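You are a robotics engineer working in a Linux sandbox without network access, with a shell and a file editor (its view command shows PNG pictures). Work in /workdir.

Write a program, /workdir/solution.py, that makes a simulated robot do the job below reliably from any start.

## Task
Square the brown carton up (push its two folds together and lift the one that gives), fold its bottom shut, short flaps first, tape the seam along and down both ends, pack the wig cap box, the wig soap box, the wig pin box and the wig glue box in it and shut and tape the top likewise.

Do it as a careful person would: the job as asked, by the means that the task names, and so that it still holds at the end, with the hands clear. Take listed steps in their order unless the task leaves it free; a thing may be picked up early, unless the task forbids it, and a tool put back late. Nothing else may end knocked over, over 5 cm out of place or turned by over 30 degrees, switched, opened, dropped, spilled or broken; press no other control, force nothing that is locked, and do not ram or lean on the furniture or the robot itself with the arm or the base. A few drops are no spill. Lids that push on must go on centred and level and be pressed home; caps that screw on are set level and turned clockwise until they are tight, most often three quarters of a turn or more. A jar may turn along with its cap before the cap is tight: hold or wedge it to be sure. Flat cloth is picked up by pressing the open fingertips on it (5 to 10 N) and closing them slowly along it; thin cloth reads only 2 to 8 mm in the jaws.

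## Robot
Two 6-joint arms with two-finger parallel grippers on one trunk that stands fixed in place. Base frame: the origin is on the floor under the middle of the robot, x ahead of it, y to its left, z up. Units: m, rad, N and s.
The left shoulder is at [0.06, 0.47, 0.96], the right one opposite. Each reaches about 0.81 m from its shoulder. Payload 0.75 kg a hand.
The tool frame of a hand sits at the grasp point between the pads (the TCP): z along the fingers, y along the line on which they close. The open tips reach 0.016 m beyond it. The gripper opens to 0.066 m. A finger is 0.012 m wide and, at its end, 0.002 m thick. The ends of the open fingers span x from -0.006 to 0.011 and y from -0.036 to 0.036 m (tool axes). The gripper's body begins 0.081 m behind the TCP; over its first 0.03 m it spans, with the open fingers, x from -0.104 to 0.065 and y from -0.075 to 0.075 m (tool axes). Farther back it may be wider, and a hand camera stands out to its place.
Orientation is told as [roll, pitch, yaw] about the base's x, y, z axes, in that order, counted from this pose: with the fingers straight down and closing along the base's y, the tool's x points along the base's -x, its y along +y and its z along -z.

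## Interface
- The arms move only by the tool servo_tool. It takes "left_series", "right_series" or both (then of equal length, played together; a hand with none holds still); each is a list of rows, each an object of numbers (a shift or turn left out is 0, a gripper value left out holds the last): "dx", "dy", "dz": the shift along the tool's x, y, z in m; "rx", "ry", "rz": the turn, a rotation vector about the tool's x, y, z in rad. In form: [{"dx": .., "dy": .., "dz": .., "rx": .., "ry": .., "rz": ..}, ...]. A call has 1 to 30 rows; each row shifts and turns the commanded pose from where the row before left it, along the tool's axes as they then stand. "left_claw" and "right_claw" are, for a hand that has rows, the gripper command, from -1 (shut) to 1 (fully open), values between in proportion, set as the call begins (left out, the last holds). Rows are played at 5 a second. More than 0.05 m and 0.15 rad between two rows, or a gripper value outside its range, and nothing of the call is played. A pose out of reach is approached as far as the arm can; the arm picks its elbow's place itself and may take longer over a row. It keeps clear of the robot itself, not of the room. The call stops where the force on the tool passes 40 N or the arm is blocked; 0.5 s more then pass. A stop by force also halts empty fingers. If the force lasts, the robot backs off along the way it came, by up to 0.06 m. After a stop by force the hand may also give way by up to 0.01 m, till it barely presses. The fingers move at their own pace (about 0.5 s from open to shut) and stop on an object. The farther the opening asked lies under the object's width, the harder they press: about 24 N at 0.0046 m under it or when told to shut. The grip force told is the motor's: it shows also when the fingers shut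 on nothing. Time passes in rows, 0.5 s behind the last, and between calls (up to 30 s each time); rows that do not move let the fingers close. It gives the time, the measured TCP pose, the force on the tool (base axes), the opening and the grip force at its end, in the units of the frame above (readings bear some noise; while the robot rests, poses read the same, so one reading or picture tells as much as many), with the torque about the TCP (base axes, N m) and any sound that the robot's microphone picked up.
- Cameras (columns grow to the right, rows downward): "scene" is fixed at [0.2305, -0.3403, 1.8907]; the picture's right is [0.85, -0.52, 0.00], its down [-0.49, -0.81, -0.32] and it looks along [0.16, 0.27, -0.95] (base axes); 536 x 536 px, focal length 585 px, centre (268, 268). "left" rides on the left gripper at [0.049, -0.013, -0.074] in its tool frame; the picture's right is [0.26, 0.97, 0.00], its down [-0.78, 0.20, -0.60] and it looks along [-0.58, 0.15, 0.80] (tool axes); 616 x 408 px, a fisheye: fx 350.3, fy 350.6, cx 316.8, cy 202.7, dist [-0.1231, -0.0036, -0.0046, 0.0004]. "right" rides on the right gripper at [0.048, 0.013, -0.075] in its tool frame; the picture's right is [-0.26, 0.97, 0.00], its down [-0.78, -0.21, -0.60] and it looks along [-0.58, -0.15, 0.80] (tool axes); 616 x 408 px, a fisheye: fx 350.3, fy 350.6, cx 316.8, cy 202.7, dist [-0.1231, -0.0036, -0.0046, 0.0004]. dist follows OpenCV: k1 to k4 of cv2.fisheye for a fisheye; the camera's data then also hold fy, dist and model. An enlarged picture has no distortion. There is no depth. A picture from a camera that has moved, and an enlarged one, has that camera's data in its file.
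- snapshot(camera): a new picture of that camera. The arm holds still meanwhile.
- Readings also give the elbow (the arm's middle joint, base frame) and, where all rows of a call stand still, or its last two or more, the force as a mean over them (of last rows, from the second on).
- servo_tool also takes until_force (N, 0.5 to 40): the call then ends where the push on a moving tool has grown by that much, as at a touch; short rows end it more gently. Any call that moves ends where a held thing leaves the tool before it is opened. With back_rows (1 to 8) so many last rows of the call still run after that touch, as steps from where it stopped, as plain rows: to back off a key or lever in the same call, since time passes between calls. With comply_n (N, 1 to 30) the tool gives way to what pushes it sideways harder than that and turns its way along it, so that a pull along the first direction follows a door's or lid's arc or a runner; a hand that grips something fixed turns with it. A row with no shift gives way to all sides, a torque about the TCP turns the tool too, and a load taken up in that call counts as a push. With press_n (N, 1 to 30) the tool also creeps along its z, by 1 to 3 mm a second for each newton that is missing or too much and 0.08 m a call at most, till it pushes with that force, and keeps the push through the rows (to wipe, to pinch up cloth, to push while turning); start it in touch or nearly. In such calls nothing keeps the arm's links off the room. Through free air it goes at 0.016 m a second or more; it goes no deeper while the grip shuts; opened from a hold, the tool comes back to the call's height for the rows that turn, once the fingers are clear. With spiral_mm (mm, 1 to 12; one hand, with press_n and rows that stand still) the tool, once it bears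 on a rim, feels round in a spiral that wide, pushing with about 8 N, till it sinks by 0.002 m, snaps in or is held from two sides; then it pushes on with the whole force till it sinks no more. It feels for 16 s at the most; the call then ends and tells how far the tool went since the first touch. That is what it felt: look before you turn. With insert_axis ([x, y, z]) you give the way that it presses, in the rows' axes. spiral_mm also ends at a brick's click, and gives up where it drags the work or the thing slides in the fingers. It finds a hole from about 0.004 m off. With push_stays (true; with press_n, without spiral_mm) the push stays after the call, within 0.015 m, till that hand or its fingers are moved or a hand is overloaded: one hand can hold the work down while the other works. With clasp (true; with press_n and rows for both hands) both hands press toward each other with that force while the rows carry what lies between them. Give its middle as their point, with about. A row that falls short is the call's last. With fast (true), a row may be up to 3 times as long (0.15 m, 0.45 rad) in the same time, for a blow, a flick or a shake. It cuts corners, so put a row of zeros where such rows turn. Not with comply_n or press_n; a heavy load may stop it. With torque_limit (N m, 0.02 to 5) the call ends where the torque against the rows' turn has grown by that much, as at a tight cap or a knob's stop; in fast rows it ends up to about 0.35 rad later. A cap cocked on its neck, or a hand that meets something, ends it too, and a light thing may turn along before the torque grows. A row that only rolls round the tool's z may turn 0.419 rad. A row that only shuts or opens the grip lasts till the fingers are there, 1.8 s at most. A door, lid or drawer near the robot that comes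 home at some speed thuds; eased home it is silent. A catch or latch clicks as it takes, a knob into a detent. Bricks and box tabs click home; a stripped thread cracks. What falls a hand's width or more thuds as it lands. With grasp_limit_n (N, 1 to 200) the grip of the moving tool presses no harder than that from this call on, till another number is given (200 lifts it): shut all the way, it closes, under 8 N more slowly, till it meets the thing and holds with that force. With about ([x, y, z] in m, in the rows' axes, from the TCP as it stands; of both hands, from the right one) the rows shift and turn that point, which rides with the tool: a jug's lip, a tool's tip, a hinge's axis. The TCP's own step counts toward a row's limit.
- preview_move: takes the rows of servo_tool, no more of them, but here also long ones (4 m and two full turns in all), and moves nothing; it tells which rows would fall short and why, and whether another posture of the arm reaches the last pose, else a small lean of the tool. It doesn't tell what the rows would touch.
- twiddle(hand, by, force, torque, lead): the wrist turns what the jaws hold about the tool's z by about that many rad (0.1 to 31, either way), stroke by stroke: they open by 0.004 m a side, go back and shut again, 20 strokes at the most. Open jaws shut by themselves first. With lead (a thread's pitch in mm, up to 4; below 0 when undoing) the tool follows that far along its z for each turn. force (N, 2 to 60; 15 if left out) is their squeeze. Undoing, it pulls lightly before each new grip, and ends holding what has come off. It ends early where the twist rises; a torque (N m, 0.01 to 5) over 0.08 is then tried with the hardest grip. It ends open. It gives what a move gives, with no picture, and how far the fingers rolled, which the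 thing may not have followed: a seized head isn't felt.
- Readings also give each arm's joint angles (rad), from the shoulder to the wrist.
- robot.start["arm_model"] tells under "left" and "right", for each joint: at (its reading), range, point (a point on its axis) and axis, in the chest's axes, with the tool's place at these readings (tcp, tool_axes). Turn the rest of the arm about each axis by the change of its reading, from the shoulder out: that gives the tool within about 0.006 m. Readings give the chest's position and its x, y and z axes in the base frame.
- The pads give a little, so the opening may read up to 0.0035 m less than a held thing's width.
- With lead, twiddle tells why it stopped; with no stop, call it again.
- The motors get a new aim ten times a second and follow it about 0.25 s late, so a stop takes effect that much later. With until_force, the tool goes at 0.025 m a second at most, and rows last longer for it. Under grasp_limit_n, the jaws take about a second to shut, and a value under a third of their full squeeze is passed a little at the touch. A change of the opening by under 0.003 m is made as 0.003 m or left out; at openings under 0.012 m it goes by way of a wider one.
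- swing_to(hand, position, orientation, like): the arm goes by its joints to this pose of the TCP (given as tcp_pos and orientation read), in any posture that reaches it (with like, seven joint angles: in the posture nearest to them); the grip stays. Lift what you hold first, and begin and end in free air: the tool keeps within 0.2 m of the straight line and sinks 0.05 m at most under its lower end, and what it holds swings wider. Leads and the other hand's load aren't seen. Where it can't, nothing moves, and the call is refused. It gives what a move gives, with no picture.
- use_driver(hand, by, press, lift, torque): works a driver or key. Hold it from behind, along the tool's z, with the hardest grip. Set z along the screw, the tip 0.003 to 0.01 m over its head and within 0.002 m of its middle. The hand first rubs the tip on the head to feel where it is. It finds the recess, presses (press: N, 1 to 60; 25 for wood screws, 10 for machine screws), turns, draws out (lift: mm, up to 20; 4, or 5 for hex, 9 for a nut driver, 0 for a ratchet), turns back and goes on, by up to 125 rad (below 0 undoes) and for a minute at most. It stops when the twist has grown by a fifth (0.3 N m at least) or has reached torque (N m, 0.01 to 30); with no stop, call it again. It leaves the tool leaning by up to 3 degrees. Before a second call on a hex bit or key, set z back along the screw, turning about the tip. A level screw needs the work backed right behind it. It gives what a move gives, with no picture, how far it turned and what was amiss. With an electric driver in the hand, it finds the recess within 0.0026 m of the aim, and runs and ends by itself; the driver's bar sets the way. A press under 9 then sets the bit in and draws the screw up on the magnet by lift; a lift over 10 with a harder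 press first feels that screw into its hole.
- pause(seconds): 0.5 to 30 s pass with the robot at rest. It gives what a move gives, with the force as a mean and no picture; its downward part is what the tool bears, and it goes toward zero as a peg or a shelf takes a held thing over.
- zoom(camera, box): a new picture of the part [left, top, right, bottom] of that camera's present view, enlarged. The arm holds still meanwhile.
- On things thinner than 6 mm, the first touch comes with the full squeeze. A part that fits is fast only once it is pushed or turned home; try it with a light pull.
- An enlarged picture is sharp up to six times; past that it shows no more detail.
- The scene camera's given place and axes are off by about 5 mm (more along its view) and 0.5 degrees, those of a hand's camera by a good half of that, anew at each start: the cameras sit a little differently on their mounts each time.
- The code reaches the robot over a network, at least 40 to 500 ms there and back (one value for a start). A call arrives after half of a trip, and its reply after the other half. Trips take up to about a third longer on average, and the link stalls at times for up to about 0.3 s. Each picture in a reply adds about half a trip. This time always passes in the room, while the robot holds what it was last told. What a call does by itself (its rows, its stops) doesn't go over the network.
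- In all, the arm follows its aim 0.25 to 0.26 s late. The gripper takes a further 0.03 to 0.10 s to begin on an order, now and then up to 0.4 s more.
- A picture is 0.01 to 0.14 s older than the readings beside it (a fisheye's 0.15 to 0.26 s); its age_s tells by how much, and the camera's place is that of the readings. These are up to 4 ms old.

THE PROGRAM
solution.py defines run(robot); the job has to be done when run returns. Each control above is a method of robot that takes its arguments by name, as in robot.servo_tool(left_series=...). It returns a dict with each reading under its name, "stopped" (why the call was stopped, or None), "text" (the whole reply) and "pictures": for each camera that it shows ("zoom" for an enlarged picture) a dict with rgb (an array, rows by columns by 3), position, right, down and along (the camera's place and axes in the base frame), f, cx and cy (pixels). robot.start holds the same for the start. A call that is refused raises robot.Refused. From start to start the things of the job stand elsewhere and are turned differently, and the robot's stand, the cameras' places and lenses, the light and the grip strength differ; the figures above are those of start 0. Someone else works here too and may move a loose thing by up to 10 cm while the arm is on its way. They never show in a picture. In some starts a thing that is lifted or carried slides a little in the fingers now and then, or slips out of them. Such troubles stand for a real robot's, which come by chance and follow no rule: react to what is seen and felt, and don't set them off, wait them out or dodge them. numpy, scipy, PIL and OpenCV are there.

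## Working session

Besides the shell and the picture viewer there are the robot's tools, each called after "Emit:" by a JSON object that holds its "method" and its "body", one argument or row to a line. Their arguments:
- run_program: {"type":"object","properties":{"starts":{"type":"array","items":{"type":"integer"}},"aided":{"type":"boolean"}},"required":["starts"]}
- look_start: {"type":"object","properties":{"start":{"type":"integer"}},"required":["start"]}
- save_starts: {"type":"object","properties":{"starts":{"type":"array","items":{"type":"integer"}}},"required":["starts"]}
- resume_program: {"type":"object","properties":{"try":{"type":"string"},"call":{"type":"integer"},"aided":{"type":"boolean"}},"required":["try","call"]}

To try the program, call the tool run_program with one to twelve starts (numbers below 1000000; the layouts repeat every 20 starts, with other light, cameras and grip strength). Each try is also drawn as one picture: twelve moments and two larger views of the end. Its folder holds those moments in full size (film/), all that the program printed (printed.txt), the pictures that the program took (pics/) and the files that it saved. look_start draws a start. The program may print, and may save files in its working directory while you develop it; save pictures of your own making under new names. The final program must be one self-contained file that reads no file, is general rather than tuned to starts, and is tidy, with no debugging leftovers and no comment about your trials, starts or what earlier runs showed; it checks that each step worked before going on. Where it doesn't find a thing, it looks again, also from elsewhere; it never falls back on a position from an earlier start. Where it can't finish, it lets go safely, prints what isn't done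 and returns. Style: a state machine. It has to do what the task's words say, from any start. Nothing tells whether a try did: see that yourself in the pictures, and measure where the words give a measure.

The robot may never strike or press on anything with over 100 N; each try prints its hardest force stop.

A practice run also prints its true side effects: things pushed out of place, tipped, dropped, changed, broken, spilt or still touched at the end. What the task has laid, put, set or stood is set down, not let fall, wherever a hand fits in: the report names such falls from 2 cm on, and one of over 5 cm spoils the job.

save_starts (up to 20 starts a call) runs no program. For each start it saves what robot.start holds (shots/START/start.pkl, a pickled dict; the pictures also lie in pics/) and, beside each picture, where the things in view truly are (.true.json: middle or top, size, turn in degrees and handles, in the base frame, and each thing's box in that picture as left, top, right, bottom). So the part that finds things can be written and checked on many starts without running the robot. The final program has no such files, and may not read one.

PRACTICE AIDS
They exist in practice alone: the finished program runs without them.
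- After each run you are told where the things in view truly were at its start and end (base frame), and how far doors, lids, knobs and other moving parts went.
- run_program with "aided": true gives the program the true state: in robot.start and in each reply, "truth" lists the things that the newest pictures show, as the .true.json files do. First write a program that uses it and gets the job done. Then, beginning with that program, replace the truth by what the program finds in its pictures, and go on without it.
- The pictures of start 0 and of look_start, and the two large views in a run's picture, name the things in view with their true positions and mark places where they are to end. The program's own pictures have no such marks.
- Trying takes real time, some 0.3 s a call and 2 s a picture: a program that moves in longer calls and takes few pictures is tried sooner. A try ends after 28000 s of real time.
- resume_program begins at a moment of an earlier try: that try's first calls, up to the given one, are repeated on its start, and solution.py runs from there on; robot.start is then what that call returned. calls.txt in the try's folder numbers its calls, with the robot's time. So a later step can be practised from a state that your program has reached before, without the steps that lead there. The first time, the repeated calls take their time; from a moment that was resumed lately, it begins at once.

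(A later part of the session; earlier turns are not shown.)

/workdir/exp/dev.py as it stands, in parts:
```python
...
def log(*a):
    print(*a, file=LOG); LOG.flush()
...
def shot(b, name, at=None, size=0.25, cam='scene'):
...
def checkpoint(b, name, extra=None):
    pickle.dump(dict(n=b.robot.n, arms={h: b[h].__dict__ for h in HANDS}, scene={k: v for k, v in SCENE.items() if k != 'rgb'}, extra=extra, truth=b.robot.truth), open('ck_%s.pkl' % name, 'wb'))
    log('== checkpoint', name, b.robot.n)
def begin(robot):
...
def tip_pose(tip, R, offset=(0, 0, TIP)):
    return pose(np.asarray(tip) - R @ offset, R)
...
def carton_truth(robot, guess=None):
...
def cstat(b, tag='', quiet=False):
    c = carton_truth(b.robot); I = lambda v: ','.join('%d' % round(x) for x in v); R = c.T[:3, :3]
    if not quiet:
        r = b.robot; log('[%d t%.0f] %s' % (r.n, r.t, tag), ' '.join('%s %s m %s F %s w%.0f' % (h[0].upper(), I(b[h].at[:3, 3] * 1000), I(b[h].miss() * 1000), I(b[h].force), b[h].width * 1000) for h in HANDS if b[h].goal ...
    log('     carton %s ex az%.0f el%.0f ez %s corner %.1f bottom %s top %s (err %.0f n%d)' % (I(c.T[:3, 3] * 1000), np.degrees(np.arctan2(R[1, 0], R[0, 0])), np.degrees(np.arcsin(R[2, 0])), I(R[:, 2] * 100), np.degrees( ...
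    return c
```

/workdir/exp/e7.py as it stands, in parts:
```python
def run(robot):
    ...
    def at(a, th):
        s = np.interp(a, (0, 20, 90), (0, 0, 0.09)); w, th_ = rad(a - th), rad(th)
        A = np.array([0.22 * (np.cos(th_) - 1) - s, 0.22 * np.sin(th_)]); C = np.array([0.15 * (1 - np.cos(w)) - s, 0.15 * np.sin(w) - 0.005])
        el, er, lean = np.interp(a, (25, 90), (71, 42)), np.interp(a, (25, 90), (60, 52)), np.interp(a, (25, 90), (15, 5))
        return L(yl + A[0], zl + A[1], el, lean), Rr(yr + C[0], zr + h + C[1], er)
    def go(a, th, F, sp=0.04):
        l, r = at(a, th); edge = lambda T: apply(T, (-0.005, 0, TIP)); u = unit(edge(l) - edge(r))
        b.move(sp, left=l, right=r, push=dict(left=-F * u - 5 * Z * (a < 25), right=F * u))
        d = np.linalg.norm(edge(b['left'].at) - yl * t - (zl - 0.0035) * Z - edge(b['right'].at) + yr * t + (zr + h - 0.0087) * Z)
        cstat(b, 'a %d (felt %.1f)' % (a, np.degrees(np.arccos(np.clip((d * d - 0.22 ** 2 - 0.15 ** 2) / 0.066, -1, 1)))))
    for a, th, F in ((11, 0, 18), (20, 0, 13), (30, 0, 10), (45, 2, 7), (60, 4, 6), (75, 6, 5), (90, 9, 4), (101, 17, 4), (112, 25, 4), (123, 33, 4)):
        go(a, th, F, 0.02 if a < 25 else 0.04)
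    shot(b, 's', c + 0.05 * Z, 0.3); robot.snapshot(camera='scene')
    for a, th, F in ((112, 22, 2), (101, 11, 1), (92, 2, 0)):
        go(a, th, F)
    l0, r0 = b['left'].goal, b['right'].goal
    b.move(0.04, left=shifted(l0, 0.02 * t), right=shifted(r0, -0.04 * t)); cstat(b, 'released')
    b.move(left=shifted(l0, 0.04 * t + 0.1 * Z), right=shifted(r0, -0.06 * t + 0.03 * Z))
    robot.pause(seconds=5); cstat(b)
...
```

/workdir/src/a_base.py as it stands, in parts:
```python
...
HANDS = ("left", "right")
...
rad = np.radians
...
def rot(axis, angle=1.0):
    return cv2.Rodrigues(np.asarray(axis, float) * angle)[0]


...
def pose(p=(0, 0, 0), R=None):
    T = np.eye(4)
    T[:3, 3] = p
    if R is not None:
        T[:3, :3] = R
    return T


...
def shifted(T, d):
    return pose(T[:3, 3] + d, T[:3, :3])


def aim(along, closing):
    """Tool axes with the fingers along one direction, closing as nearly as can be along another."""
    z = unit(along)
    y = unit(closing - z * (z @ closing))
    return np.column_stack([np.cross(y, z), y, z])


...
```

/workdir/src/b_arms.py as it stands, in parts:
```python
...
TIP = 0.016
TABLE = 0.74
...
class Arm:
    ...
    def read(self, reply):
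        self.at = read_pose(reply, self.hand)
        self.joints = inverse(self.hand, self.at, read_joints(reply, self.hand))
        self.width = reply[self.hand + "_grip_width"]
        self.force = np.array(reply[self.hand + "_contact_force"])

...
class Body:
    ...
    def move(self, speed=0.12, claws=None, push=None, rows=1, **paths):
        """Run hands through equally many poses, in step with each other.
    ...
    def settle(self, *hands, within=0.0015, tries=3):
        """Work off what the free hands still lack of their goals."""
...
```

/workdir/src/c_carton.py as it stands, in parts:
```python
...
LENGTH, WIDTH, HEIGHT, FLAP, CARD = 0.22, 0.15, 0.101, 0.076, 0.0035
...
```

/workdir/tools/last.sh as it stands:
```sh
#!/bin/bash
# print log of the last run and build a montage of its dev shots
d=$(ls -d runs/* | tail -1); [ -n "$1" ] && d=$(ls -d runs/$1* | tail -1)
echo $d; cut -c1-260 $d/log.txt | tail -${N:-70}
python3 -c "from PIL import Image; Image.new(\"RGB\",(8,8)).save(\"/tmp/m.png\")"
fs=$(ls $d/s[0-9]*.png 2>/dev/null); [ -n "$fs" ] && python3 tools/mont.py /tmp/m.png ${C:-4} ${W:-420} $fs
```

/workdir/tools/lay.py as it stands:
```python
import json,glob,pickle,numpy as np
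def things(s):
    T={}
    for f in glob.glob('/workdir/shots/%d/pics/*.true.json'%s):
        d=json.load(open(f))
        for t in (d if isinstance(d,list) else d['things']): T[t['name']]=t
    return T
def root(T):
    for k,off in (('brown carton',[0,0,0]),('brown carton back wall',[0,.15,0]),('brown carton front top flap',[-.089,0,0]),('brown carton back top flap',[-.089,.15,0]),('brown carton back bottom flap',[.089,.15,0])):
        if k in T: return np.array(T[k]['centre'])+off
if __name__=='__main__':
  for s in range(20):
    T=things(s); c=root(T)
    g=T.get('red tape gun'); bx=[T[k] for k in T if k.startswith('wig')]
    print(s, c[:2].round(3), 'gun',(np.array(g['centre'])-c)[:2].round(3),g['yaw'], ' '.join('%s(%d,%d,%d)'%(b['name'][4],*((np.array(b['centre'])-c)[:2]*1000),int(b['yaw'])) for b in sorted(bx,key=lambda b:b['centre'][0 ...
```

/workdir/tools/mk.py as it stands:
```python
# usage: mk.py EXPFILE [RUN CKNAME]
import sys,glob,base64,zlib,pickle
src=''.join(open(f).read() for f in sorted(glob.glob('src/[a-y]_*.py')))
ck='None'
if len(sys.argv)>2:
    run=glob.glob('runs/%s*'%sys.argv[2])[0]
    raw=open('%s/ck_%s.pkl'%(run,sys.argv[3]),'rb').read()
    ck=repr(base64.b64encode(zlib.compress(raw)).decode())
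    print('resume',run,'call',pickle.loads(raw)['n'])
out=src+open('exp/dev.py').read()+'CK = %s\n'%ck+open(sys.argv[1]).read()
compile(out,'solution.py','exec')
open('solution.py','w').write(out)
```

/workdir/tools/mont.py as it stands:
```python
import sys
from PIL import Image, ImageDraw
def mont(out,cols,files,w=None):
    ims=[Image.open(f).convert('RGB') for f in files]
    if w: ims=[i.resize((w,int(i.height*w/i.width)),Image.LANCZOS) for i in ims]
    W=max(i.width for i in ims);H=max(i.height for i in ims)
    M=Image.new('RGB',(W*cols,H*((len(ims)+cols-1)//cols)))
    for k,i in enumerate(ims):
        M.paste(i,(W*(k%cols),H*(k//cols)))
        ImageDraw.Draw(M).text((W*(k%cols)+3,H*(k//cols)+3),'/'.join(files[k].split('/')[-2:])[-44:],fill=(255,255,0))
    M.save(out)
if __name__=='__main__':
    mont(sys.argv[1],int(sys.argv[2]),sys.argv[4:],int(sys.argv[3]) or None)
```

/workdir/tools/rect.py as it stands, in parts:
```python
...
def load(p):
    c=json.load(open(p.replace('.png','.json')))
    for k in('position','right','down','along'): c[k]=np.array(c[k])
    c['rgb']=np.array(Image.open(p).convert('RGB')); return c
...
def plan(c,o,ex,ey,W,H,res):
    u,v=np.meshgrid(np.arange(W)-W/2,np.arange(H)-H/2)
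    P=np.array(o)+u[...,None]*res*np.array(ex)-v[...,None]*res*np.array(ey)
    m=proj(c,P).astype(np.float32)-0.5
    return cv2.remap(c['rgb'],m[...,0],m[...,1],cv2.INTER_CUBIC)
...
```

View /tmp/m.png

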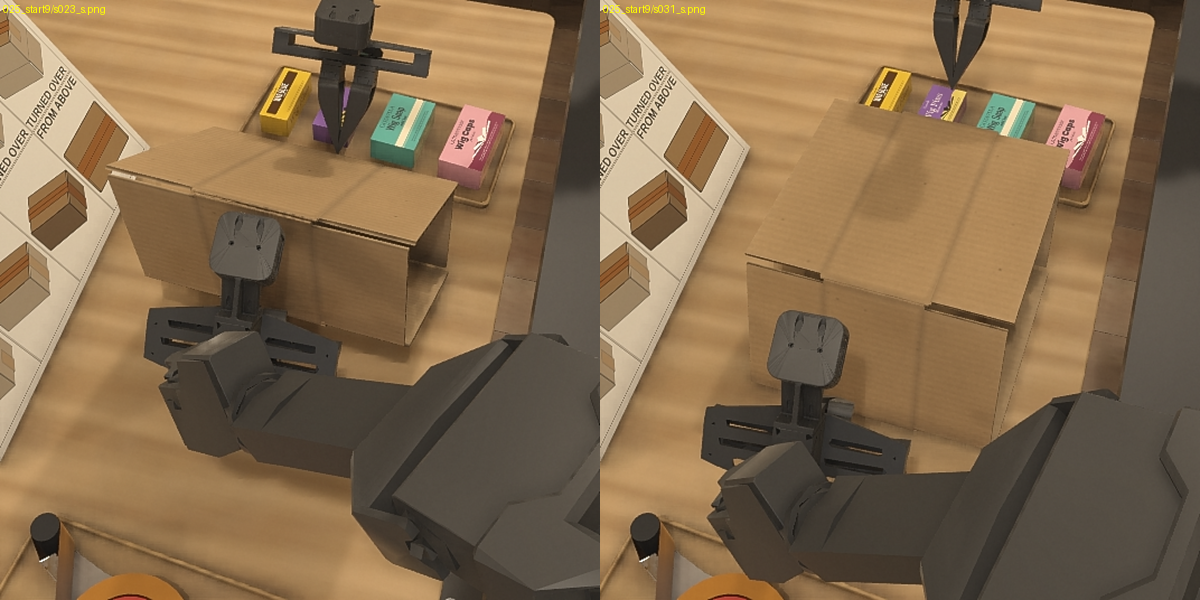

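```bash
cd /workdir
python3 - <<'E'
s=open('exp/e7.py').read()
s=s[:s.index("    for a, th, F in ((11, 0, 18)")]
s=s.replace("np.interp(a, (25, 90), (60, 52))","np.interp(a, (25, 90, 160), (60, 52, 35))")
s+='''    for a, th, F in ((11, 0, 18), (20, 0, 13), (30, 0, 10), (45, 2, 7), (60, 4, 6), (75, 6, 5), (90, 9, 4)):
        go(a, th, F, 0.02 if a < 25 else 0.04)
    real = cstat; quiet = [True]
    for top, hold in ((120, 15), (140, 0), (155, 0)):
        for a in list(range(100, top, 12)) + [top]:
            go(a, max(9, a - 90), 4, 0.06, a == top)
        if hold: robot.pause(seconds=hold); cstat(b)
        if top == 155: shot(b, 's', c + 0.05 * Z, 0.3); robot.snapshot(camera='scene')
        for a in list(range(top - 12, 92, -12)) + [90]:
            go(a, max(0, a - 90), 2, 0.06, False)
        for a in (80, 70, 62):
            go(a, 0, 0, 0.06)
            if np.degrees(carton_truth(robot).corner) > a + 9: break
        for _ in range(3):
            robot.pause(seconds=3); cstat(b, quiet=True); log('   rest', robot.t, np.degrees(carton_truth(robot).corner))
        if top < 155:
            rest = np.degrees(carton_truth(robot).corner)
            for a in (rest - 6, rest + 2, 90): go(a, 0 if a < 90 else 5, 2, 0.03, a == 90)
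    l0, r0 = b['left'].goal, b['right'].goal
    b.move(left=shifted(l0, 0.04 * t + 0.1 * Z), right=shifted(r0, -0.04 * t + 0.03 * Z))
    robot.pause(seconds=20); cstat(b)
    shot(b, 's', c + 0.05 * Z, 0.3); robot.snapshot(camera='scene')
    checkpoint(b, 'square', (c, t, zl, zr))
'''
s=s.replace("def go(a, th, F, sp=0.04):","def go(a, th, F, sp=0.04, tell=False):").replace("        cstat(b, 'a %d (felt","        if not tell: cstat(b, quiet=True); return\n        cstat(b, 'a %d (felt")
s=s.replace("np.interp(a, (0, 20, 90), (0, 0, 0.09))","np.interp(a, (0, 20, 60), (0, 0, 0.08))")
open('exp/e8.py','w').write(s)
E
python3 tools/mk.py exp/e8.py
```

```text
(no output)
```

Emit:
{"method": "run_program", "body": {
  "starts": [9],
  "aided": true
}}

```text
start 9: the program ran to its end; ended at 154 s after 72 calls; force stops 0; side effects: none; picture: runs/026_start9/film.png
truly, at the start (base frame, m): brown carton middle [0.4, 0.165, 0.742], turned -90.0 degrees; wig cap box middle [0.278, -0.202, 0.761], turned -97.0 degrees; brown carton inside top [0.355, 0.165, 0.818], turned -90.0 degrees; wig soap box middle [0.364, -0.209, 0.76], turned -95.0 degrees; wig pin box middle [0.446, -0.216, 0.758], turned -94.0 degrees; wig glue box middle [0.517, -0.222, 0.759], turned -92.0 degrees; brown carton left bottom flap middle [0.315, 0.2, 0.748], turned to 0.0 degrees (shut 90.0, open 0.0); brown carton front bottom flap middle [0.311, 0.165, 0.742], turned to 0.0 degrees (shut 90.0, open 0.0); brown carton left wall middle [0.4, 0.2, 0.748], turned to 2.0 degrees (shut 90.0, open 0.0); brown carton back bottom flap middle [0.311, 0.015, 0.751], turned to 0.0 degrees (shut 90.0, open 0.0); order tray middle [0.398, -0.212, 0.745], turned -95.0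 degrees; brown carton back wall middle [0.4, 0.015, 0.751], turned to 178.0 degrees (shut 90.0, open 0.0); brown carton left top flap middle [0.485, 0.2, 0.748], turned to 0.0 degrees (shut 90.0, open 0.0); brown carton front top flap middle [0.489, 0.165, 0.742], turned to 0.0 degrees (shut 90.0, open 0.0); brown carton back top flap middle [0.489, 0.015, 0.751], turned to 0.0 degrees (shut 90.0, open 0.0); red tape gun middle [0.401, 0.418, 0.773], turned -4.0 degrees
truly, at the end (base frame, m): brown carton middle [0.394, -0.023, 0.742], turned -95.0 degrees; wig cap box middle [0.278, -0.203, 0.761], turned -97.0 degrees; brown carton inside top [0.349, -0.019, 0.818], turned -95.0 degrees; wig soap box middle [0.364, -0.21, 0.76], turned -95.0 degrees; wig pin box middle [0.445, -0.217, 0.758], turned -94.0 degrees; wig glue box middle [0.517, -0.222, 0.759], turned -92.0 degrees; brown carton back wall middle [0.394, -0.023, 0.895], turned to 90.1 degrees (shut 90.0, open 0.0); brown carton back top flap middle [0.482, -0.031, 0.895], turned to 0.1 degrees (shut 90.0, open 0.0); brown carton right wall middle [0.384, -0.134, 0.819], turned to 89.9 degrees (shut 90.0, open 0.0); brown carton back bottom flap middle [0.305, -0.015, 0.895], turned to 0.1 degrees (shut 90.0, open 0.0); brown carton right top flap middle [0.468, -0.142, 0.818], turned to 0.6 degrees (shut 90.0, open 0.0); brown carton right bottom flap middle [0.299, -0.126, 0.818], turned to 0.6 degrees (shut 90.0, open 0.0); brown carton left wall middle [0.404, 0.088, 0.819], turned to 89.9 degrees (shut 90.0, open 0.0); brown carton left bottom flap middle [0.319, 0.096, 0.819], turned to -0.0 degrees (shut 90.0, open 0.0); red tape gun middle [0.401, 0.418, 0.773], turned -4.0 degrees; brown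 carton left top flap middle [0.488, 0.081, 0.819], turned to -0.0 degrees (shut 90.0, open 0.0)
truly, parts that move: brown carton left bottom flap turns from 90 (shut) to 0 (open) degrees: 0 at the start, 0 to 0 on the way, -0 at the end; brown carton front bottom flap turns from 90 (shut) to 0 (open) degrees: 0 at the start, 0 to 0.1 on the way, 0 at the end; brown carton left wall turns from 90 (shut) to 0 (open) degrees: 2 at the start, 2 to 135 on the way, 89.9 at the end; brown carton back bottom flap turns from 90 (shut) to 0 (open) degrees: 0 at the start, 0 to 0.1 on the way, 0.1 at the end; brown carton back wall turns from 90 (shut) to 0 (open) degrees: 178 at the start, 45 to 178 on the way, 90.1 at the end; brown carton left top flap turns from 90 (shut) to 0 (open) degrees: 0 at the start, 0 to 0 on the way, -0 at the end; brown carton front top flap turns from 90 (shut) to 0 (open) degrees: 0 at the start, 0 to 0.9 on the way, 0.9 at the end; brown carton back top flap turns from 90 (shut) to 0 (open) degrees: 0 at the start, 0 to 0.1 on the way, 0.1 at the end
```

```bash
cd /workdir; C=2 W=600 tools/last.sh
```

```text
runs/026_start9
     carton 401,87,783 ex az88 el1 ez 100,-3,0 corner 31.3 bottom 0,0,0,0 top 0,0,0,0 (err 1 n8)
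     carton 402,66,802 ex az88 el3 ez 100,-3,0 corner 47.7 bottom 0,0,0,0 top 0,0,0,0 (err 1 n8)
     carton 402,48,817 ex az88 el5 ez 100,-4,0 corner 63.0 bottom 0,0,0,0 top 0,0,0,0 (err 1 n8)
     carton 403,61,829 ex az87 el8 ez 100,-4,0 corner 78.2 bottom 0,0,0,0 top 0,0,0,0 (err 1 n8)
     carton 404,76,838 ex az87 el10 ez 100,-5,0 corner 93.6 bottom 0,0,0,0 top 0,0,0,0 (err 1 n8)
     carton 404,88,842 ex az87 el12 ez 100,-5,1 corner 104.6 bottom 0,0,0,0 top 0,0,0,0 (err 1 n8)
     carton 402,82,863 ex az88 el24 ez 100,-4,1 corner 117.4 bottom 0,0,0,0 top 0,0,0,0 (err 1 n8)
[22 t32] a 120 (felt 121.9) L 397,176,862 m -2,-1,1 F -2,2,-10 w0 R 400,-32,910 m 0,4,2 F 11,8,2 w0
     carton 400,76,876 ex az88 el31 ez 100,-4,2 corner 125.7 bottom 0,0,0,0 top 0,0,0,0 (err 1 n8)
[23 t48]  L 397,176,862 m -2,-1,1 F -2,2,-10 w0 R 400,-32,910 m 0,4,2 F 11,8,2 w0
     carton 398,74,878 ex az89 el33 ez 100,-2,1 corner 126.5 bottom 0,0,0,0 top 0,0,0,0 (err 1 n8)
     carton 398,84,855 ex az89 el20 ez 100,-1,0 corner 112.2 bottom 0,0,0,0 top 0,0,0,0 (err 1 n8)
     carton 399,90,832 ex az89 el7 ez 100,-2,0 corner 100.2 bottom 0,0,0,0 top 0,0,0,0 (err 1 n8)
     carton 400,91,822 ex az88 el2 ez 100,-3,0 corner 94.9 bottom 0,0,0,0 top 0,0,0,0 (err 1 n8)
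     carton 400,77,821 ex az88 el1 ez 100,-3,0 corner 84.3 bottom 0,0,0,0 top 0,0,0,0 (err 1 n8)
     carton 399,71,818 ex az88 el-0 ez 100,-3,0 corner 80.0 bottom 0,0,0,0 top 0,0,0,0 (err 1 n8)
     carton 399,71,818 ex az88 el-0 ez 100,-3,0 corner 80.0 bottom 0,0,0,0 top 0,0,0,0 (err 1 n8)
   rest 58.3 80.0
     carton 399,71,818 ex az88 el-0 ez 100,-3,0 corner 80.0 bottom 0,0,0,0 top 0,0,0,0 (err 1 n8)
   rest 62.0 80.0
     carton 399,71,818 ex az88 el-0 ez 100,-3,0 corner 80.0 bottom 0,0,0,0 top 0,0,0,0 (err 1 n8)
   rest 65.6 80.0
     carton 399,71,818 ex az88 el-0 ez 100,-3,0 corner 79.9 bottom 0,0,0,0 top 0,0,0,0 (err 1 n8)
     carton 399,77,819 ex az88 el0 ez 100,-3,0 corner 86.0 bottom 0,0,0,0 top 0,0,0,0 (err 1 n8)
[34 t70] a 90 (felt 92.3) L 400,205,772 m 0,-1,3 F 7,-4,-10 w0 R 398,-46,905 m -2,1,-4 F -14,-13,1 w0
     carton 400,83,819 ex az88 el0 ez 100,-3,0 corner 89.8 bottom 0,0,0,0 top 0,0,0,0 (err 1 n8)
     carton 397,84,817 ex az86 el-0 ez 100,-6,0 corner 100.2 bottom 0,0,0,0 top 0,0,0,0 (err 1 n8)
     carton 396,61,815 ex az86 el2 ez 100,-7,0 corner 116.3 bottom 0,0,0,0 top 0,0,0,0 (err 1 n8)
     carton 395,55,847 ex az86 el19 ez 100,-7,0 corner 133.9 bottom 0,0,0,0 top 0,0,0,0 (err 1 n8)
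     carton 405,53,873 ex az84 el31 ez 99,-11,0 corner 135.0 bottom 0,0,0,0 top 0,0,0,0 (err 1 n8)
[39 t77] a 140 (felt 130.7) L 412,147,909 m 12,18,-10 F 3,23,-12 w0 R 409,-43,911 m 9,-7,5 F 7,-10,10 w0
     carton 410,52,883 ex az83 el37 ez 99,-12,0 corner 135.0 bottom 0,0,0,0 top 0,0,0,0 (err 1 n8)
     carton 394,5,814 ex az85 el0 ez 100,-8,-1 corner 112.4 bottom 0,0,0,0 top 0,0,0,0 (err 1 n8)
     carton 395,3,814 ex az85 el0 ez 100,-10,0 corner 109.8 bottom 0,0,0,0 top 0,0,0,0 (err 1 n8)
     carton 395,3,815 ex az85 el0 ez 100,-9,0 corner 109.4 bottom 0,0,0,0 top 0,0,0,0 (err 1 n8)
     carton 395,3,815 ex az85 el-0 ez 100,-10,0 corner 109.3 bottom 0,0,0,0 top 0,0,0,0 (err 1 n8)
     carton 395,-10,818 ex az85 el-0 ez 100,-10,-1 corner 99.5 bottom 0,0,0,0 top 1,0,0,0 (err 1 n8)
     carton 395,-11,818 ex az85 el-0 ez 100,-9,-1 corner 99.2 bottom 0,0,0,0 top 1,0,0,0 (err 1 n8)
   rest 88.1 99.2
     carton 395,-11,818 ex az85 el-0 ez 100,-9,-1 corner 99.0 bottom 0,0,0,0 top 1,0,0,0 (err 0 n8)
   rest 91.8 99.0
     carton 395,-11,818 ex az85 el-0 ez 100,-9,-1 corner 98.8 bottom 0,0,0,0 top 1,0,0,0 (err 1 n8)
   rest 95.5 98.8
     carton 396,0,815 ex az85 el-0 ez 100,-9,0 corner 107.9 bottom 0,0,0,0 top 1,0,0,0 (err 1 n8)
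     carton 396,9,812 ex az85 el-0 ez 100,-9,0 corner 114.7 bottom 0,0,0,0 top 1,0,0,0 (err 1 n8)
[50 t100] a 90 (felt 91.7) L 399,205,773 m -1,-1,3 F 6,-3,-10 w0 R 397,-42,916 m -3,5,7 F 13,14,0 w0
     carton 395,-4,816 ex az85 el0 ez 100,-9,0 corner 104.8 bottom 0,0,0,0 top 1,0,0,0 (err 1 n8)
     carton 396,2,814 ex az85 el0 ez 100,-9,0 corner 109.5 bottom 0,0,0,0 top 1,0,0,0 (err 1 n8)
     carton 396,4,814 ex az85 el-0 ez 100,-9,0 corner 110.8 bottom 0,0,0,0 top 1,0,0,0 (err 1 n8)
     carton 396,4,814 ex az85 el-0 ez 100,-9,0 corner 110.9 bottom 0,0,0,0 top 1,0,0,0 (err 0 n8)
     carton 396,8,812 ex az85 el-0 ez 100,-9,0 corner 114.1 bottom 0,0,0,0 top 1,0,0,0 (err 1 n8)
     carton 396,7,813 ex az85 el0 ez 100,-9,0 corner 113.5 bottom 0,0,0,0 top 1,0,0,0 (err 1 n8)
[56 t109] a 155 (felt 159.1) L 399,79,946 m -1,-1,-4 F -12,10,0 w0 R 396,-32,910 m -4,4,5 F 7,4,5 w0
     carton 396,4,814 ex az85 el-0 ez 100,-9,0 corner 111.1 bottom 0,0,0,0 top 1,0,0,0 (err 0 n8)
     carton 396,8,812 ex az85 el0 ez 100,-9,0 corner 114.6 bottom 0,0,0,1 top 1,0,0,0 (err 1 n9)
     carton 396,7,813 ex az85 el-0 ez 100,-9,0 corner 113.5 bottom 0,0,0,1 top 1,0,0,0 (err 1 n9)
     carton 396,4,814 ex az85 el0 ez 100,-9,0 corner 111.3 bottom 0,0,0,1 top 1,0,0,0 (err 1 n9)
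     carton 396,1,815 ex az85 el-0 ez 100,-9,0 corner 108.9 bottom 0,0,0,1 top 1,0,0,0 (err 1 n9)
     carton 395,-1,816 ex az85 el-0 ez 100,-9,0 corner 107.1 bottom 0,0,0,1 top 1,0,0,0 (err 1 n9)
     carton 396,0,815 ex az85 el0 ez 100,-9,0 corner 107.7 bottom 0,0,0,1 top 1,0,0,0 (err 1 n9)
     carton 395,-12,819 ex az85 el-0 ez 100,-9,-1 corner 98.2 bottom 0,0,0,1 top 1,0,0,0 (err 1 n9)
     carton 395,-13,818 ex az85 el0 ez 100,-9,-1 corner 97.7 bottom 0,0,0,1 top 1,0,0,0 (err 1 n9)
   rest 123.4 97.7
     carton 395,-13,819 ex az85 el0 ez 100,-9,-1 corner 97.5 bottom 0,0,0,1 top 1,0,0,0 (err 1 n9)
   rest 127.1 97.5
     carton 395,-14,818 ex az85 el0 ez 100,-9,-1 corner 97.3 bottom 0,0,0,1 top 1,0,0,0 (err 1 n9)
   rest 130.8 97.3
[70 t153]  L 400,247,853 m 1,0,2 F 12,-4,-8 w0 R 399,-100,937 m -1,0,0 F 15,11,-3 w0
     carton 394,-23,818 ex az85 el0 ez 100,-9,0 corner 89.9 bottom 0,0,0,1 top 1,0,0,0 (err 1 n8)
== checkpoint square 72
```

View /tmp/m.png

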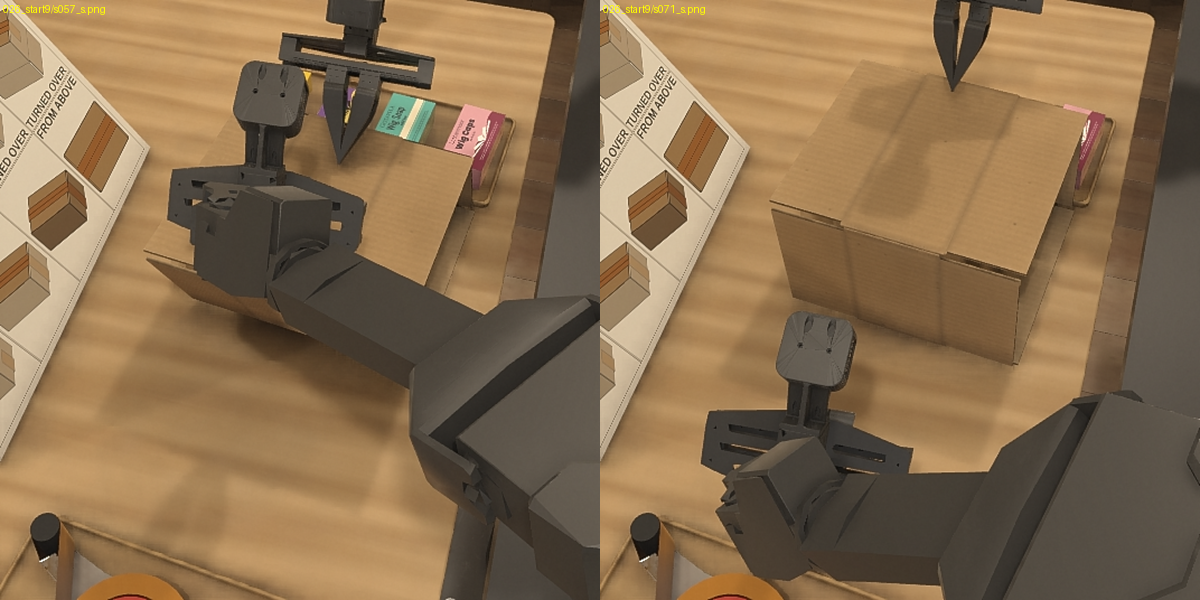

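```bash
cd /workdir
python3 - <<'E'
s=open('exp/e8.py').read()
s=s[:s.index("    real = cstat")]
s+='''    for a in (101, 112, 122, 129): go(a, max(9, a - 90), 4, 0.05, a > 120)
    go(131, 41, 5, 0.04, True)
    for _ in range(3): robot.pause(seconds=5); cstat(b)
    for a in (120, 108, 96, 88): go(a, max(0, a - 88), 1, 0.05, a < 100)
    l0, r0 = b['left'].goal, b['right'].goal
    b.move(0.04, left=shifted(l0, 0.02 * t + 0.005 * Z), right=shifted(r0, -0.04 * t + 0.01 * Z)); cstat(b, 'released')
    b.move(left=shifted(l0, 0.04 * t + 0.1 * Z), right=shifted(r0, -0.06 * t + 0.03 * Z))
    for _ in range(2): robot.pause(seconds=5); cstat(b)
    shot(b, 's', c + 0.05 * Z, 0.3); robot.snapshot(camera='scene')
    checkpoint(b, 'square', (c, t, zl, zr, carton_truth(robot).T))
'''
s=s.replace("np.interp(a, (0, 20, 60), (0, 0, 0.08))","np.interp(a, (0, 20, 85), (0, 0, 0.09))")
open('exp/e9.py','w').write(s)
E
python3 tools/mk.py exp/e9.py
```

```text
(no output)
```

Emit:
{"method": "run_program", "body": {
  "starts": [9],
  "aided": true
}}

```text
start 9: the program ran to its end; ended at 74 s after 37 calls; force stops 0; side effects: none; picture: runs/027_start9/film.png
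truly, at the start (base frame, m): brown carton middle [0.4, 0.165, 0.742], turned -90.0 degrees; wig cap box middle [0.278, -0.202, 0.761], turned -97.0 degrees; brown carton inside top [0.355, 0.165, 0.818], turned -90.0 degrees; wig soap box middle [0.364, -0.209, 0.76], turned -95.0 degrees; wig pin box middle [0.446, -0.216, 0.758], turned -94.0 degrees; wig glue box middle [0.517, -0.222, 0.759], turned -92.0 degrees; brown carton left bottom flap middle [0.315, 0.2, 0.748], turned to 0.0 degrees (shut 90.0, open 0.0); brown carton front bottom flap middle [0.311, 0.165, 0.742], turned to 0.0 degrees (shut 90.0, open 0.0); brown carton left wall middle [0.4, 0.2, 0.748], turned to 2.0 degrees (shut 90.0, open 0.0); brown carton back bottom flap middle [0.311, 0.015, 0.751], turned to 0.0 degrees (shut 90.0, open 0.0); order tray middle [0.398, -0.212, 0.745], turned -95.0 degrees; brown carton back wall middle [0.4, 0.015, 0.751], turned to 178.0 degrees (shut 90.0, open 0.0); brown carton left top flap middle [0.485, 0.2, 0.748], turned to 0.0 degrees (shut 90.0, open 0.0); brown carton front top flap middle [0.489, 0.165, 0.742], turned to 0.0 degrees (shut 90.0, open 0.0); brown carton back top flap middle [0.489, 0.015, 0.751], turned to 0.0 degrees (shut 90.0, open 0.0); red tape gun middle [0.401, 0.418, 0.773], turned -4.0 degrees
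truly, at the end (base frame, m): brown carton middle [0.397, 0.074, 0.742], turned -94.0 degrees; wig cap box middle [0.278, -0.202, 0.761], turned -97.0 degrees; brown carton inside top [0.353, 0.077, 0.818], turned -94.0 degrees; wig soap box middle [0.364, -0.209, 0.76], turned -95.0 degrees; wig pin box middle [0.446, -0.216, 0.758], turned -94.0 degrees; wig glue box middle [0.517, -0.222, 0.759], turned -92.0 degrees; brown carton left wall middle [0.405, 0.188, 0.819], turned to 92.3 degrees (shut 90.0, open 0.0); brown carton left bottom flap middle [0.32, 0.194, 0.819], turned to 0.0 degrees (shut 90.0, open 0.0); brown carton left top flap middle [0.49, 0.182, 0.819], turned to 0.0 degrees (shut 90.0, open 0.0); brown carton right wall middle [0.39, -0.035, 0.819], turned to 92.3 degrees (shut 90.0, open 0.0); brown carton right top flap middle [0.475, -0.041, 0.819], turned to -0.0 degrees (shut 90.0, open 0.0); brown carton right bottom flap middle [0.305, -0.029, 0.819], turned to -0.0 degrees (shut 90.0, open 0.0); brown carton back wall middle [0.398, 0.08, 0.895], turned to 87.7 degrees (shut 90.0, open 0.0); brown carton back bottom flap middle [0.309, 0.086, 0.895], turned to 0.0 degrees (shut 90.0, open 0.0); brown carton back top flap middle [0.487, 0.074, 0.895], turned to 0.0 degrees (shut 90.0, open 0.0); red tape gun middle [0.401, 0.418, 0.773], turned -4.0 degrees
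truly, parts that move: brown carton left bottom flap turns from 90 (shut) to 0 (open) degrees: 0 at the start, 0 to 0 on the way, 0 at the end; brown carton front bottom flap turns from 90 (shut) to 0 (open) degrees: 0 at the start, 0 to 0 on the way, 0 at the end; brown carton left wall turns from 90 (shut) to 0 (open) degrees: 2 at the start, 2 to 135 on the way, 92.3 at the end; brown carton back bottom flap turns from 90 (shut) to 0 (open) degrees: 0 at the start, 0 to 0 on the way, 0 at the end; brown carton back wall turns from 90 (shut) to 0 (open) degrees: 178 at the start, 45 to 178 on the way, 87.7 at the end; brown carton left top flap turns from 90 (shut) to 0 (open) degrees: 0 at the start, 0 to 0 on the way, 0 at the end; brown carton front top flap turns from 90 (shut) to 0 (open) degrees: 0 at the start, 0 to 0 on the way, -0 at the end; brown carton back top flap turns from 90 (shut) to 0 (open) degrees: 0 at the start, 0 to 0 on the way, 0 at the end
```

```bash
cd /workdir; N=28 C=2 W=600 tools/last.sh
```

```text
runs/027_start9
     carton 399,68,838 ex az86 el10 ez 100,-7,0 corner 92.7 bottom 0,0,0,0 top 0,0,0,0 (err 1 n8)
     carton 399,79,844 ex az86 el13 ez 100,-7,0 corner 105.4 bottom 0,0,0,0 top 0,0,0,0 (err 1 n8)
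     carton 398,73,863 ex az86 el24 ez 100,-7,0 corner 117.6 bottom 0,0,0,0 top 0,0,0,0 (err 1 n8)
[22 t32] a 122 (felt 123.8) L 396,162,868 m -3,-2,1 F -2,3,-10 w0 R 400,-42,910 m 0,3,2 F 10,6,4 w0
     carton 396,64,880 ex az87 el34 ez 100,-6,0 corner 127.3 bottom 0,0,0,0 top 0,0,0,0 (err 1 n8)
[23 t34] a 129 (felt 131.4) L 397,146,890 m -3,-3,1 F 0,2,-9 w0 R 400,-42,909 m 0,4,2 F 7,5,4 w0
     carton 396,56,891 ex az86 el41 ez 100,-6,0 corner 134.6 bottom 0,0,0,0 top 0,0,0,0 (err 1 n8)
[24 t35] a 131 (felt 132.0) L 399,143,894 m 0,0,-1 F 0,6,-11 w0 R 400,-43,909 m 0,3,2 F 6,2,6 w0
     carton 397,54,892 ex az86 el43 ez 100,-7,0 corner 135.0 bottom 0,0,0,0 top 0,0,0,0 (err 1 n8)
[25 t40]  L 399,143,894 m 0,0,-1 F 0,6,-11 w0 R 400,-43,909 m 0,3,2 F 6,2,6 w0
     carton 398,53,893 ex az85 el44 ez 100,-8,0 corner 135.0 bottom 0,0,0,0 top 0,0,0,0 (err 1 n8)
[26 t46]  L 399,143,894 m 0,0,-1 F 0,6,-11 w0 R 400,-43,909 m 0,3,2 F 6,2,6 w0
     carton 398,53,894 ex az85 el44 ez 100,-8,0 corner 135.0 bottom 0,0,0,0 top 0,0,0,0 (err 1 n8)
[27 t52]  L 399,143,894 m 0,0,-1 F 0,6,-11 w0 R 400,-43,909 m 0,3,2 F 6,2,6 w0
     carton 398,52,895 ex az85 el45 ez 100,-8,0 corner 135.0 bottom 0,0,0,0 top 0,0,0,0 (err 1 n8)
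     carton 397,63,878 ex az86 el33 ez 100,-8,0 corner 124.2 bottom 0,0,0,0 top 0,0,0,0 (err 1 n8)
     carton 397,72,858 ex az86 el21 ez 100,-7,0 corner 111.6 bottom 0,0,0,0 top 0,0,0,0 (err 1 n8)
[30 t57] a 96 (felt 96.7) L 400,194,783 m 0,-1,2 F 3,-2,4 w0 R 399,-49,912 m -1,1,3 F -10,-9,-2 w0
     carton 398,76,836 ex az86 el9 ez 100,-7,0 corner 99.8 bottom 0,0,0,0 top 0,0,0,0 (err 1 n8)
[31 t58] a 88 (felt 89.4) L 400,196,755 m 1,-1,4 F -13,9,16 w0 R 399,-49,910 m -1,1,1 F -14,-13,0 w0
     carton 398,77,819 ex az86 el0 ez 100,-7,0 corner 92.2 bottom 0,0,0,0 top 0,0,0,0 (err 1 n8)
[32 t60] released L 400,216,758 m 1,-2,2 F 10,-4,-12 w0 R 398,-88,919 m -2,2,-1 F 15,13,-4 w0
     carton 398,77,819 ex az86 el0 ez 100,-7,0 corner 92.3 bottom 0,0,0,0 top 0,0,0,0 (err 1 n8)
[34 t68]  L 400,237,852 m 1,0,1 F 8,-5,-8 w0 R 400,-108,938 m 0,1,-2 F 15,11,-4 w0
     carton 398,77,819 ex az86 el0 ez 100,-7,0 corner 92.3 bottom 0,0,0,0 top 0,0,0,0 (err 1 n8)
[35 t73]  L 400,237,852 m 1,0,1 F 8,-5,-8 w0 R 400,-108,938 m 0,1,-2 F 15,11,-4 w0
     carton 398,77,819 ex az86 el0 ez 100,-7,0 corner 92.3 bottom 0,0,0,0 top 0,0,0,0 (err 1 n8)
== checkpoint square 37
```

```bash
cd /workdir
cat > exp/r1.py <<'E'
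def clasp(T, side, psi, y0=0.04, out=0.0):
    c, s = np.cos(rad(psi)), np.sin(rad(psi))
    return T @ tip_pose([side * (0.11 + CARD + out), y0, 0], aim([-side * c, 0, s], side * Y), (-0.005, 0, TIP))
def run(robot):
    b, (c, t, zl, zr, T0) = begin(robot); robot = b.robot
    robot.snapshot(camera='scene'); carton_truth(robot, T0); k = cstat(b); T = k.T; t = T[:3, 0]
    both = lambda T, psi, out: dict(left=clasp(T, 1, psi, out=out), right=clasp(T, -1, psi, out=out))
    psi = 30
    up = {h: shifted(p, 0.06 * Z) for h, p in both(T, psi, 0.04).items()}
    b.move(claws=dict(left=0.045, right=0.045), **up)
    b.move(**both(T, psi, 0.02)); b.settle(*HANDS); cstat(b, 'near')
    log(b['left'].q, b['right'].q)
    b.move(0.03, push=dict(left=-8 * t, right=8 * t), **both(T, psi, 0)); cstat(b, 'clasped')
    shot(b, 's', T[:3, 3], 0.3); robot.snapshot(camera='scene')
    def at(deg, lift):
        f = rad(deg); p = T[:3, 3].copy(); p[2] = TABLE + 0.0785 * np.cos(f) + 0.1265 * np.sin(f) + lift
        return pose(p, rot(t, f) @ T[:3, :3])
    for part in (((0, 0.02), (15, 0.02), (30, 0.02), (45, 0.02)), ((60, 0.02), (75, 0.02), (90, 0.02))):
        ps = [both(at(*a), psi, 0) for a in part]
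        b.move(0.08, **{h: [p[h] for p in ps] for h in HANDS}); cstat(b, 'rolled')
    b.move(0.03, **both(at(90, -0.002), psi, 0)); cstat(b, 'down')
    b.move(0.03, push=dict(left=0 * t, right=0 * t), **both(at(90, 0), psi, 0.025)); k = cstat(b, 'released')
    shot(b, 's', k.T[:3, 3], 0.3); robot.snapshot(camera='scene')
    checkpoint(b, 'legs', k.T)
    T = k.T
    def flap(side, deg, e, r=0.06, off=0.0):
        f = rad(deg); n = np.array([side * np.cos(f), 0, -np.sin(f)]); d = np.array([-side * np.sin(f), 0, -np.cos(f)])
        p = np.array([side * (0.11 + CARD / 2), 0, -(HEIGHT / 2 - CARD)]) + r * d + (CARD / 2 + off + 0.003) * n
        return T @ tip_pose(p, aim([-side * np.cos(rad(e)), 0, np.sin(rad(e))], side * Y))
    F = lambda *a, **kw: dict(left=flap(1, *a, **kw), right=flap(-1, *a, **kw))
    b.move(claws=dict(left=0.0, right=0.0), **F(0, 25, off=0.02))
    for deg, e in ((0, 25), (25, 25), (50, 35), (70, 45), (90, 50), (105, 55), (120, 60), (130, 62)):
        b.move(0.06, **F(deg, e)); cstat(b, 'short %d' % deg)
    shot(b, 's', k.T[:3, 3], 0.3); robot.snapshot(camera='scene')
    robot.pause(seconds=10); cstat(b)
    for deg, e in ((110, 55), (90, 50), (70, 45), (50, 40)):
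        b.move(0.06, **F(deg, e)); cstat(b, 'short %d' % deg)
    robot.pause(seconds=5); k = cstat(b)
    shot(b, 's', k.T[:3, 3], 0.3); robot.snapshot(camera='scene')
    checkpoint(b, 'short', k.T)
E
python3 tools/mk.py exp/r1.py 027 square
```

```text
resume runs/027_start9 call 37
```

Emit:
{"method": "resume_program", "body": {
  "try": "027_start9",
  "call": 37,
  "aided": true
}}

```text
start 9: the program crashed; ended at 74 s after 1 calls; force stops 0; side effects: none; picture: runs/028_start9/film.png
truly, at the start (base frame, m): brown carton middle [0.4, 0.165, 0.742], turned -90.0 degrees; wig cap box middle [0.278, -0.202, 0.761], turned -97.0 degrees; brown carton inside top [0.355, 0.165, 0.818], turned -90.0 degrees; wig soap box middle [0.364, -0.209, 0.76], turned -95.0 degrees; wig pin box middle [0.446, -0.216, 0.758], turned -94.0 degrees; wig glue box middle [0.517, -0.222, 0.759], turned -92.0 degrees; brown carton left bottom flap middle [0.315, 0.2, 0.748], turned to 0.0 degrees (shut 90.0, open 0.0); brown carton front bottom flap middle [0.311, 0.165, 0.742], turned to 0.0 degrees (shut 90.0, open 0.0); brown carton left wall middle [0.4, 0.2, 0.748], turned to 2.0 degrees (shut 90.0, open 0.0); brown carton back bottom flap middle [0.311, 0.015, 0.751], turned to 0.0 degrees (shut 90.0, open 0.0); order tray middle [0.398, -0.212, 0.745], turned -95.0 degrees; brown carton back wall middle [0.4, 0.015, 0.751], turned to 178.0 degrees (shut 90.0, open 0.0); brown carton left top flap middle [0.485, 0.2, 0.748], turned to 0.0 degrees (shut 90.0, open 0.0); brown carton front top flap middle [0.489, 0.165, 0.742], turned to 0.0 degrees (shut 90.0, open 0.0); brown carton back top flap middle [0.489, 0.015, 0.751], turned to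 0.0 degrees (shut 90.0, open 0.0); red tape gun middle [0.401, 0.418, 0.773], turned -4.0 degrees
truly, at the end (base frame, m): brown carton middle [0.397, 0.074, 0.742], turned -94.0 degrees; wig cap box middle [0.278, -0.202, 0.761], turned -97.0 degrees; brown carton inside top [0.353, 0.077, 0.818], turned -94.0 degrees; wig soap box middle [0.364, -0.209, 0.76], turned -95.0 degrees; wig pin box middle [0.446, -0.216, 0.758], turned -94.0 degrees; wig glue box middle [0.517, -0.222, 0.759], turned -92.0 degrees; brown carton left wall middle [0.405, 0.188, 0.819], turned to 92.3 degrees (shut 90.0, open 0.0); brown carton left bottom flap middle [0.32, 0.194, 0.819], turned to 0.0 degrees (shut 90.0, open 0.0); brown carton left top flap middle [0.49, 0.182, 0.819], turned to 0.0 degrees (shut 90.0, open 0.0); brown carton right wall middle [0.39, -0.035, 0.819], turned to 92.3 degrees (shut 90.0, open 0.0); brown carton right top flap middle [0.475, -0.041, 0.819], turned to -0.0 degrees (shut 90.0, open 0.0); brown carton right bottom flap middle [0.305, -0.029, 0.819], turned to -0.0 degrees (shut 90.0, open 0.0); brown carton back wall middle [0.398, 0.08, 0.895], turned to 87.7 degrees (shut 90.0, open 0.0); brown carton back bottom flap middle [0.309, 0.086, 0.895], turned to 0.0 degrees (shut 90.0, open 0.0); brown carton back top flap middle [0.487, 0.074, 0.895], turned to 0.0 degrees (shut 90.0, open 0.0); red tape gun middle [0.401, 0.418, 0.773], turned -4.0 degrees
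truly, parts that move: brown carton left bottom flap turns from 90 (shut) to 0 (open) degrees: 0 at the start, 0 to 0 on the way, 0 at the end; brown carton front bottom flap turns from 90 (shut) to 0 (open) degrees: 0 at the start, 0 to 0 on the way, 0 at the end; brown carton left wall turns from 90 (shut) to 0 (open) degrees: 2 at the start, 2 to 135 on the way, 92.3 at the end; brown carton back bottom flap turns from 90 (shut) to 0 (open) degrees: 0 at the start, 0 to 0 on the way, 0 at the end; brown carton back wall turns from 90 (shut) to 0 (open) degrees: 178 at the start, 45 to 178 on the way, 87.7 at the end; brown carton left top flap turns from 90 (shut) to 0 (open) degrees: 0 at the start, 0 to 0 on the way, 0 at the end; brown carton front top flap turns from 90 (shut) to 0 (open) degrees: 0 at the start, 0 to 0 on the way, -0 at the end; brown carton back top flap turns from 90 (shut) to 0 (open) degrees: 0 at the start, 0 to 0 on the way, 0 at the end
Traceback (most recent call last):
  File "solution.py", line 466, in run
    b.move(claws=dict(left=0.045, right=0.045), **up)
    ~~~~~~^^^^^^^^^^^^^^^^^^^^^^^^^^^^^^^^^^^^^^^^^^^
  File "solution.py", line 266, in move
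    raise Trouble("the %s arm can't go through %s %s" % (hand, T[:3, 3].round(2), q.round(2)))
<run_path>.Trouble: the left arm can't go through [0.4  0.24 0.87] [-0.25  0.25  2.33 -1.74  0.78  3.15]
```

```bash
cd /workdir; C=2 W=500 tools/last.sh
```

```text
runs/028_start9
[38 t74]  L 400,237,852 m 1,0,1 F 8,-5,-8 w0 R 400,-108,938 m 0,1,-2 F 15,11,-4 w0
     carton 398,77,819 ex az86 el0 ez 100,-7,0 corner 92.3 bottom 0,0,0,0 top 0,0,0,0 (err 1 n7)
```

View /tmp/m.png

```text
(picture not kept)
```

```bash
cd /workdir; cat > /tmp/card.py <<'E'
import sys; sys.path.insert(0,'tools')
from lay import *; from rect import *
ims=[]
for s in range(20):
    c=root(things(s)); cam=load(glob.glob('shots/%d/pics/*scene.png'%s)[0])
    im=plan(cam,[c[0]+0.05,c[1]-0.05,0.74],[0,-1,0],[1,0,0],380,250,0.003)
    f=lambda x,y:(int(190-(y+0.05)/0.003),int(125-(x-0.05)/0.003))
    for x in (-0.165,0.2,0.3): cv2.line(im,f(x,-.6),f(x,.5),(0,255,255),1)
    cv2.line(im,f(-.3,0),f(.4,0),(0,255,255),1)
    cv2.putText(im,str(s),(4,16),0,0.6,(255,0,0),2); ims.append(im)
Image.fromarray(np.vstack([np.hstack(ims[i:i+4]) for i in range(0,20,4)])).save('/tmp/m.png')
E
python3 /tmp/card.py
```

```text
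(no output)
```

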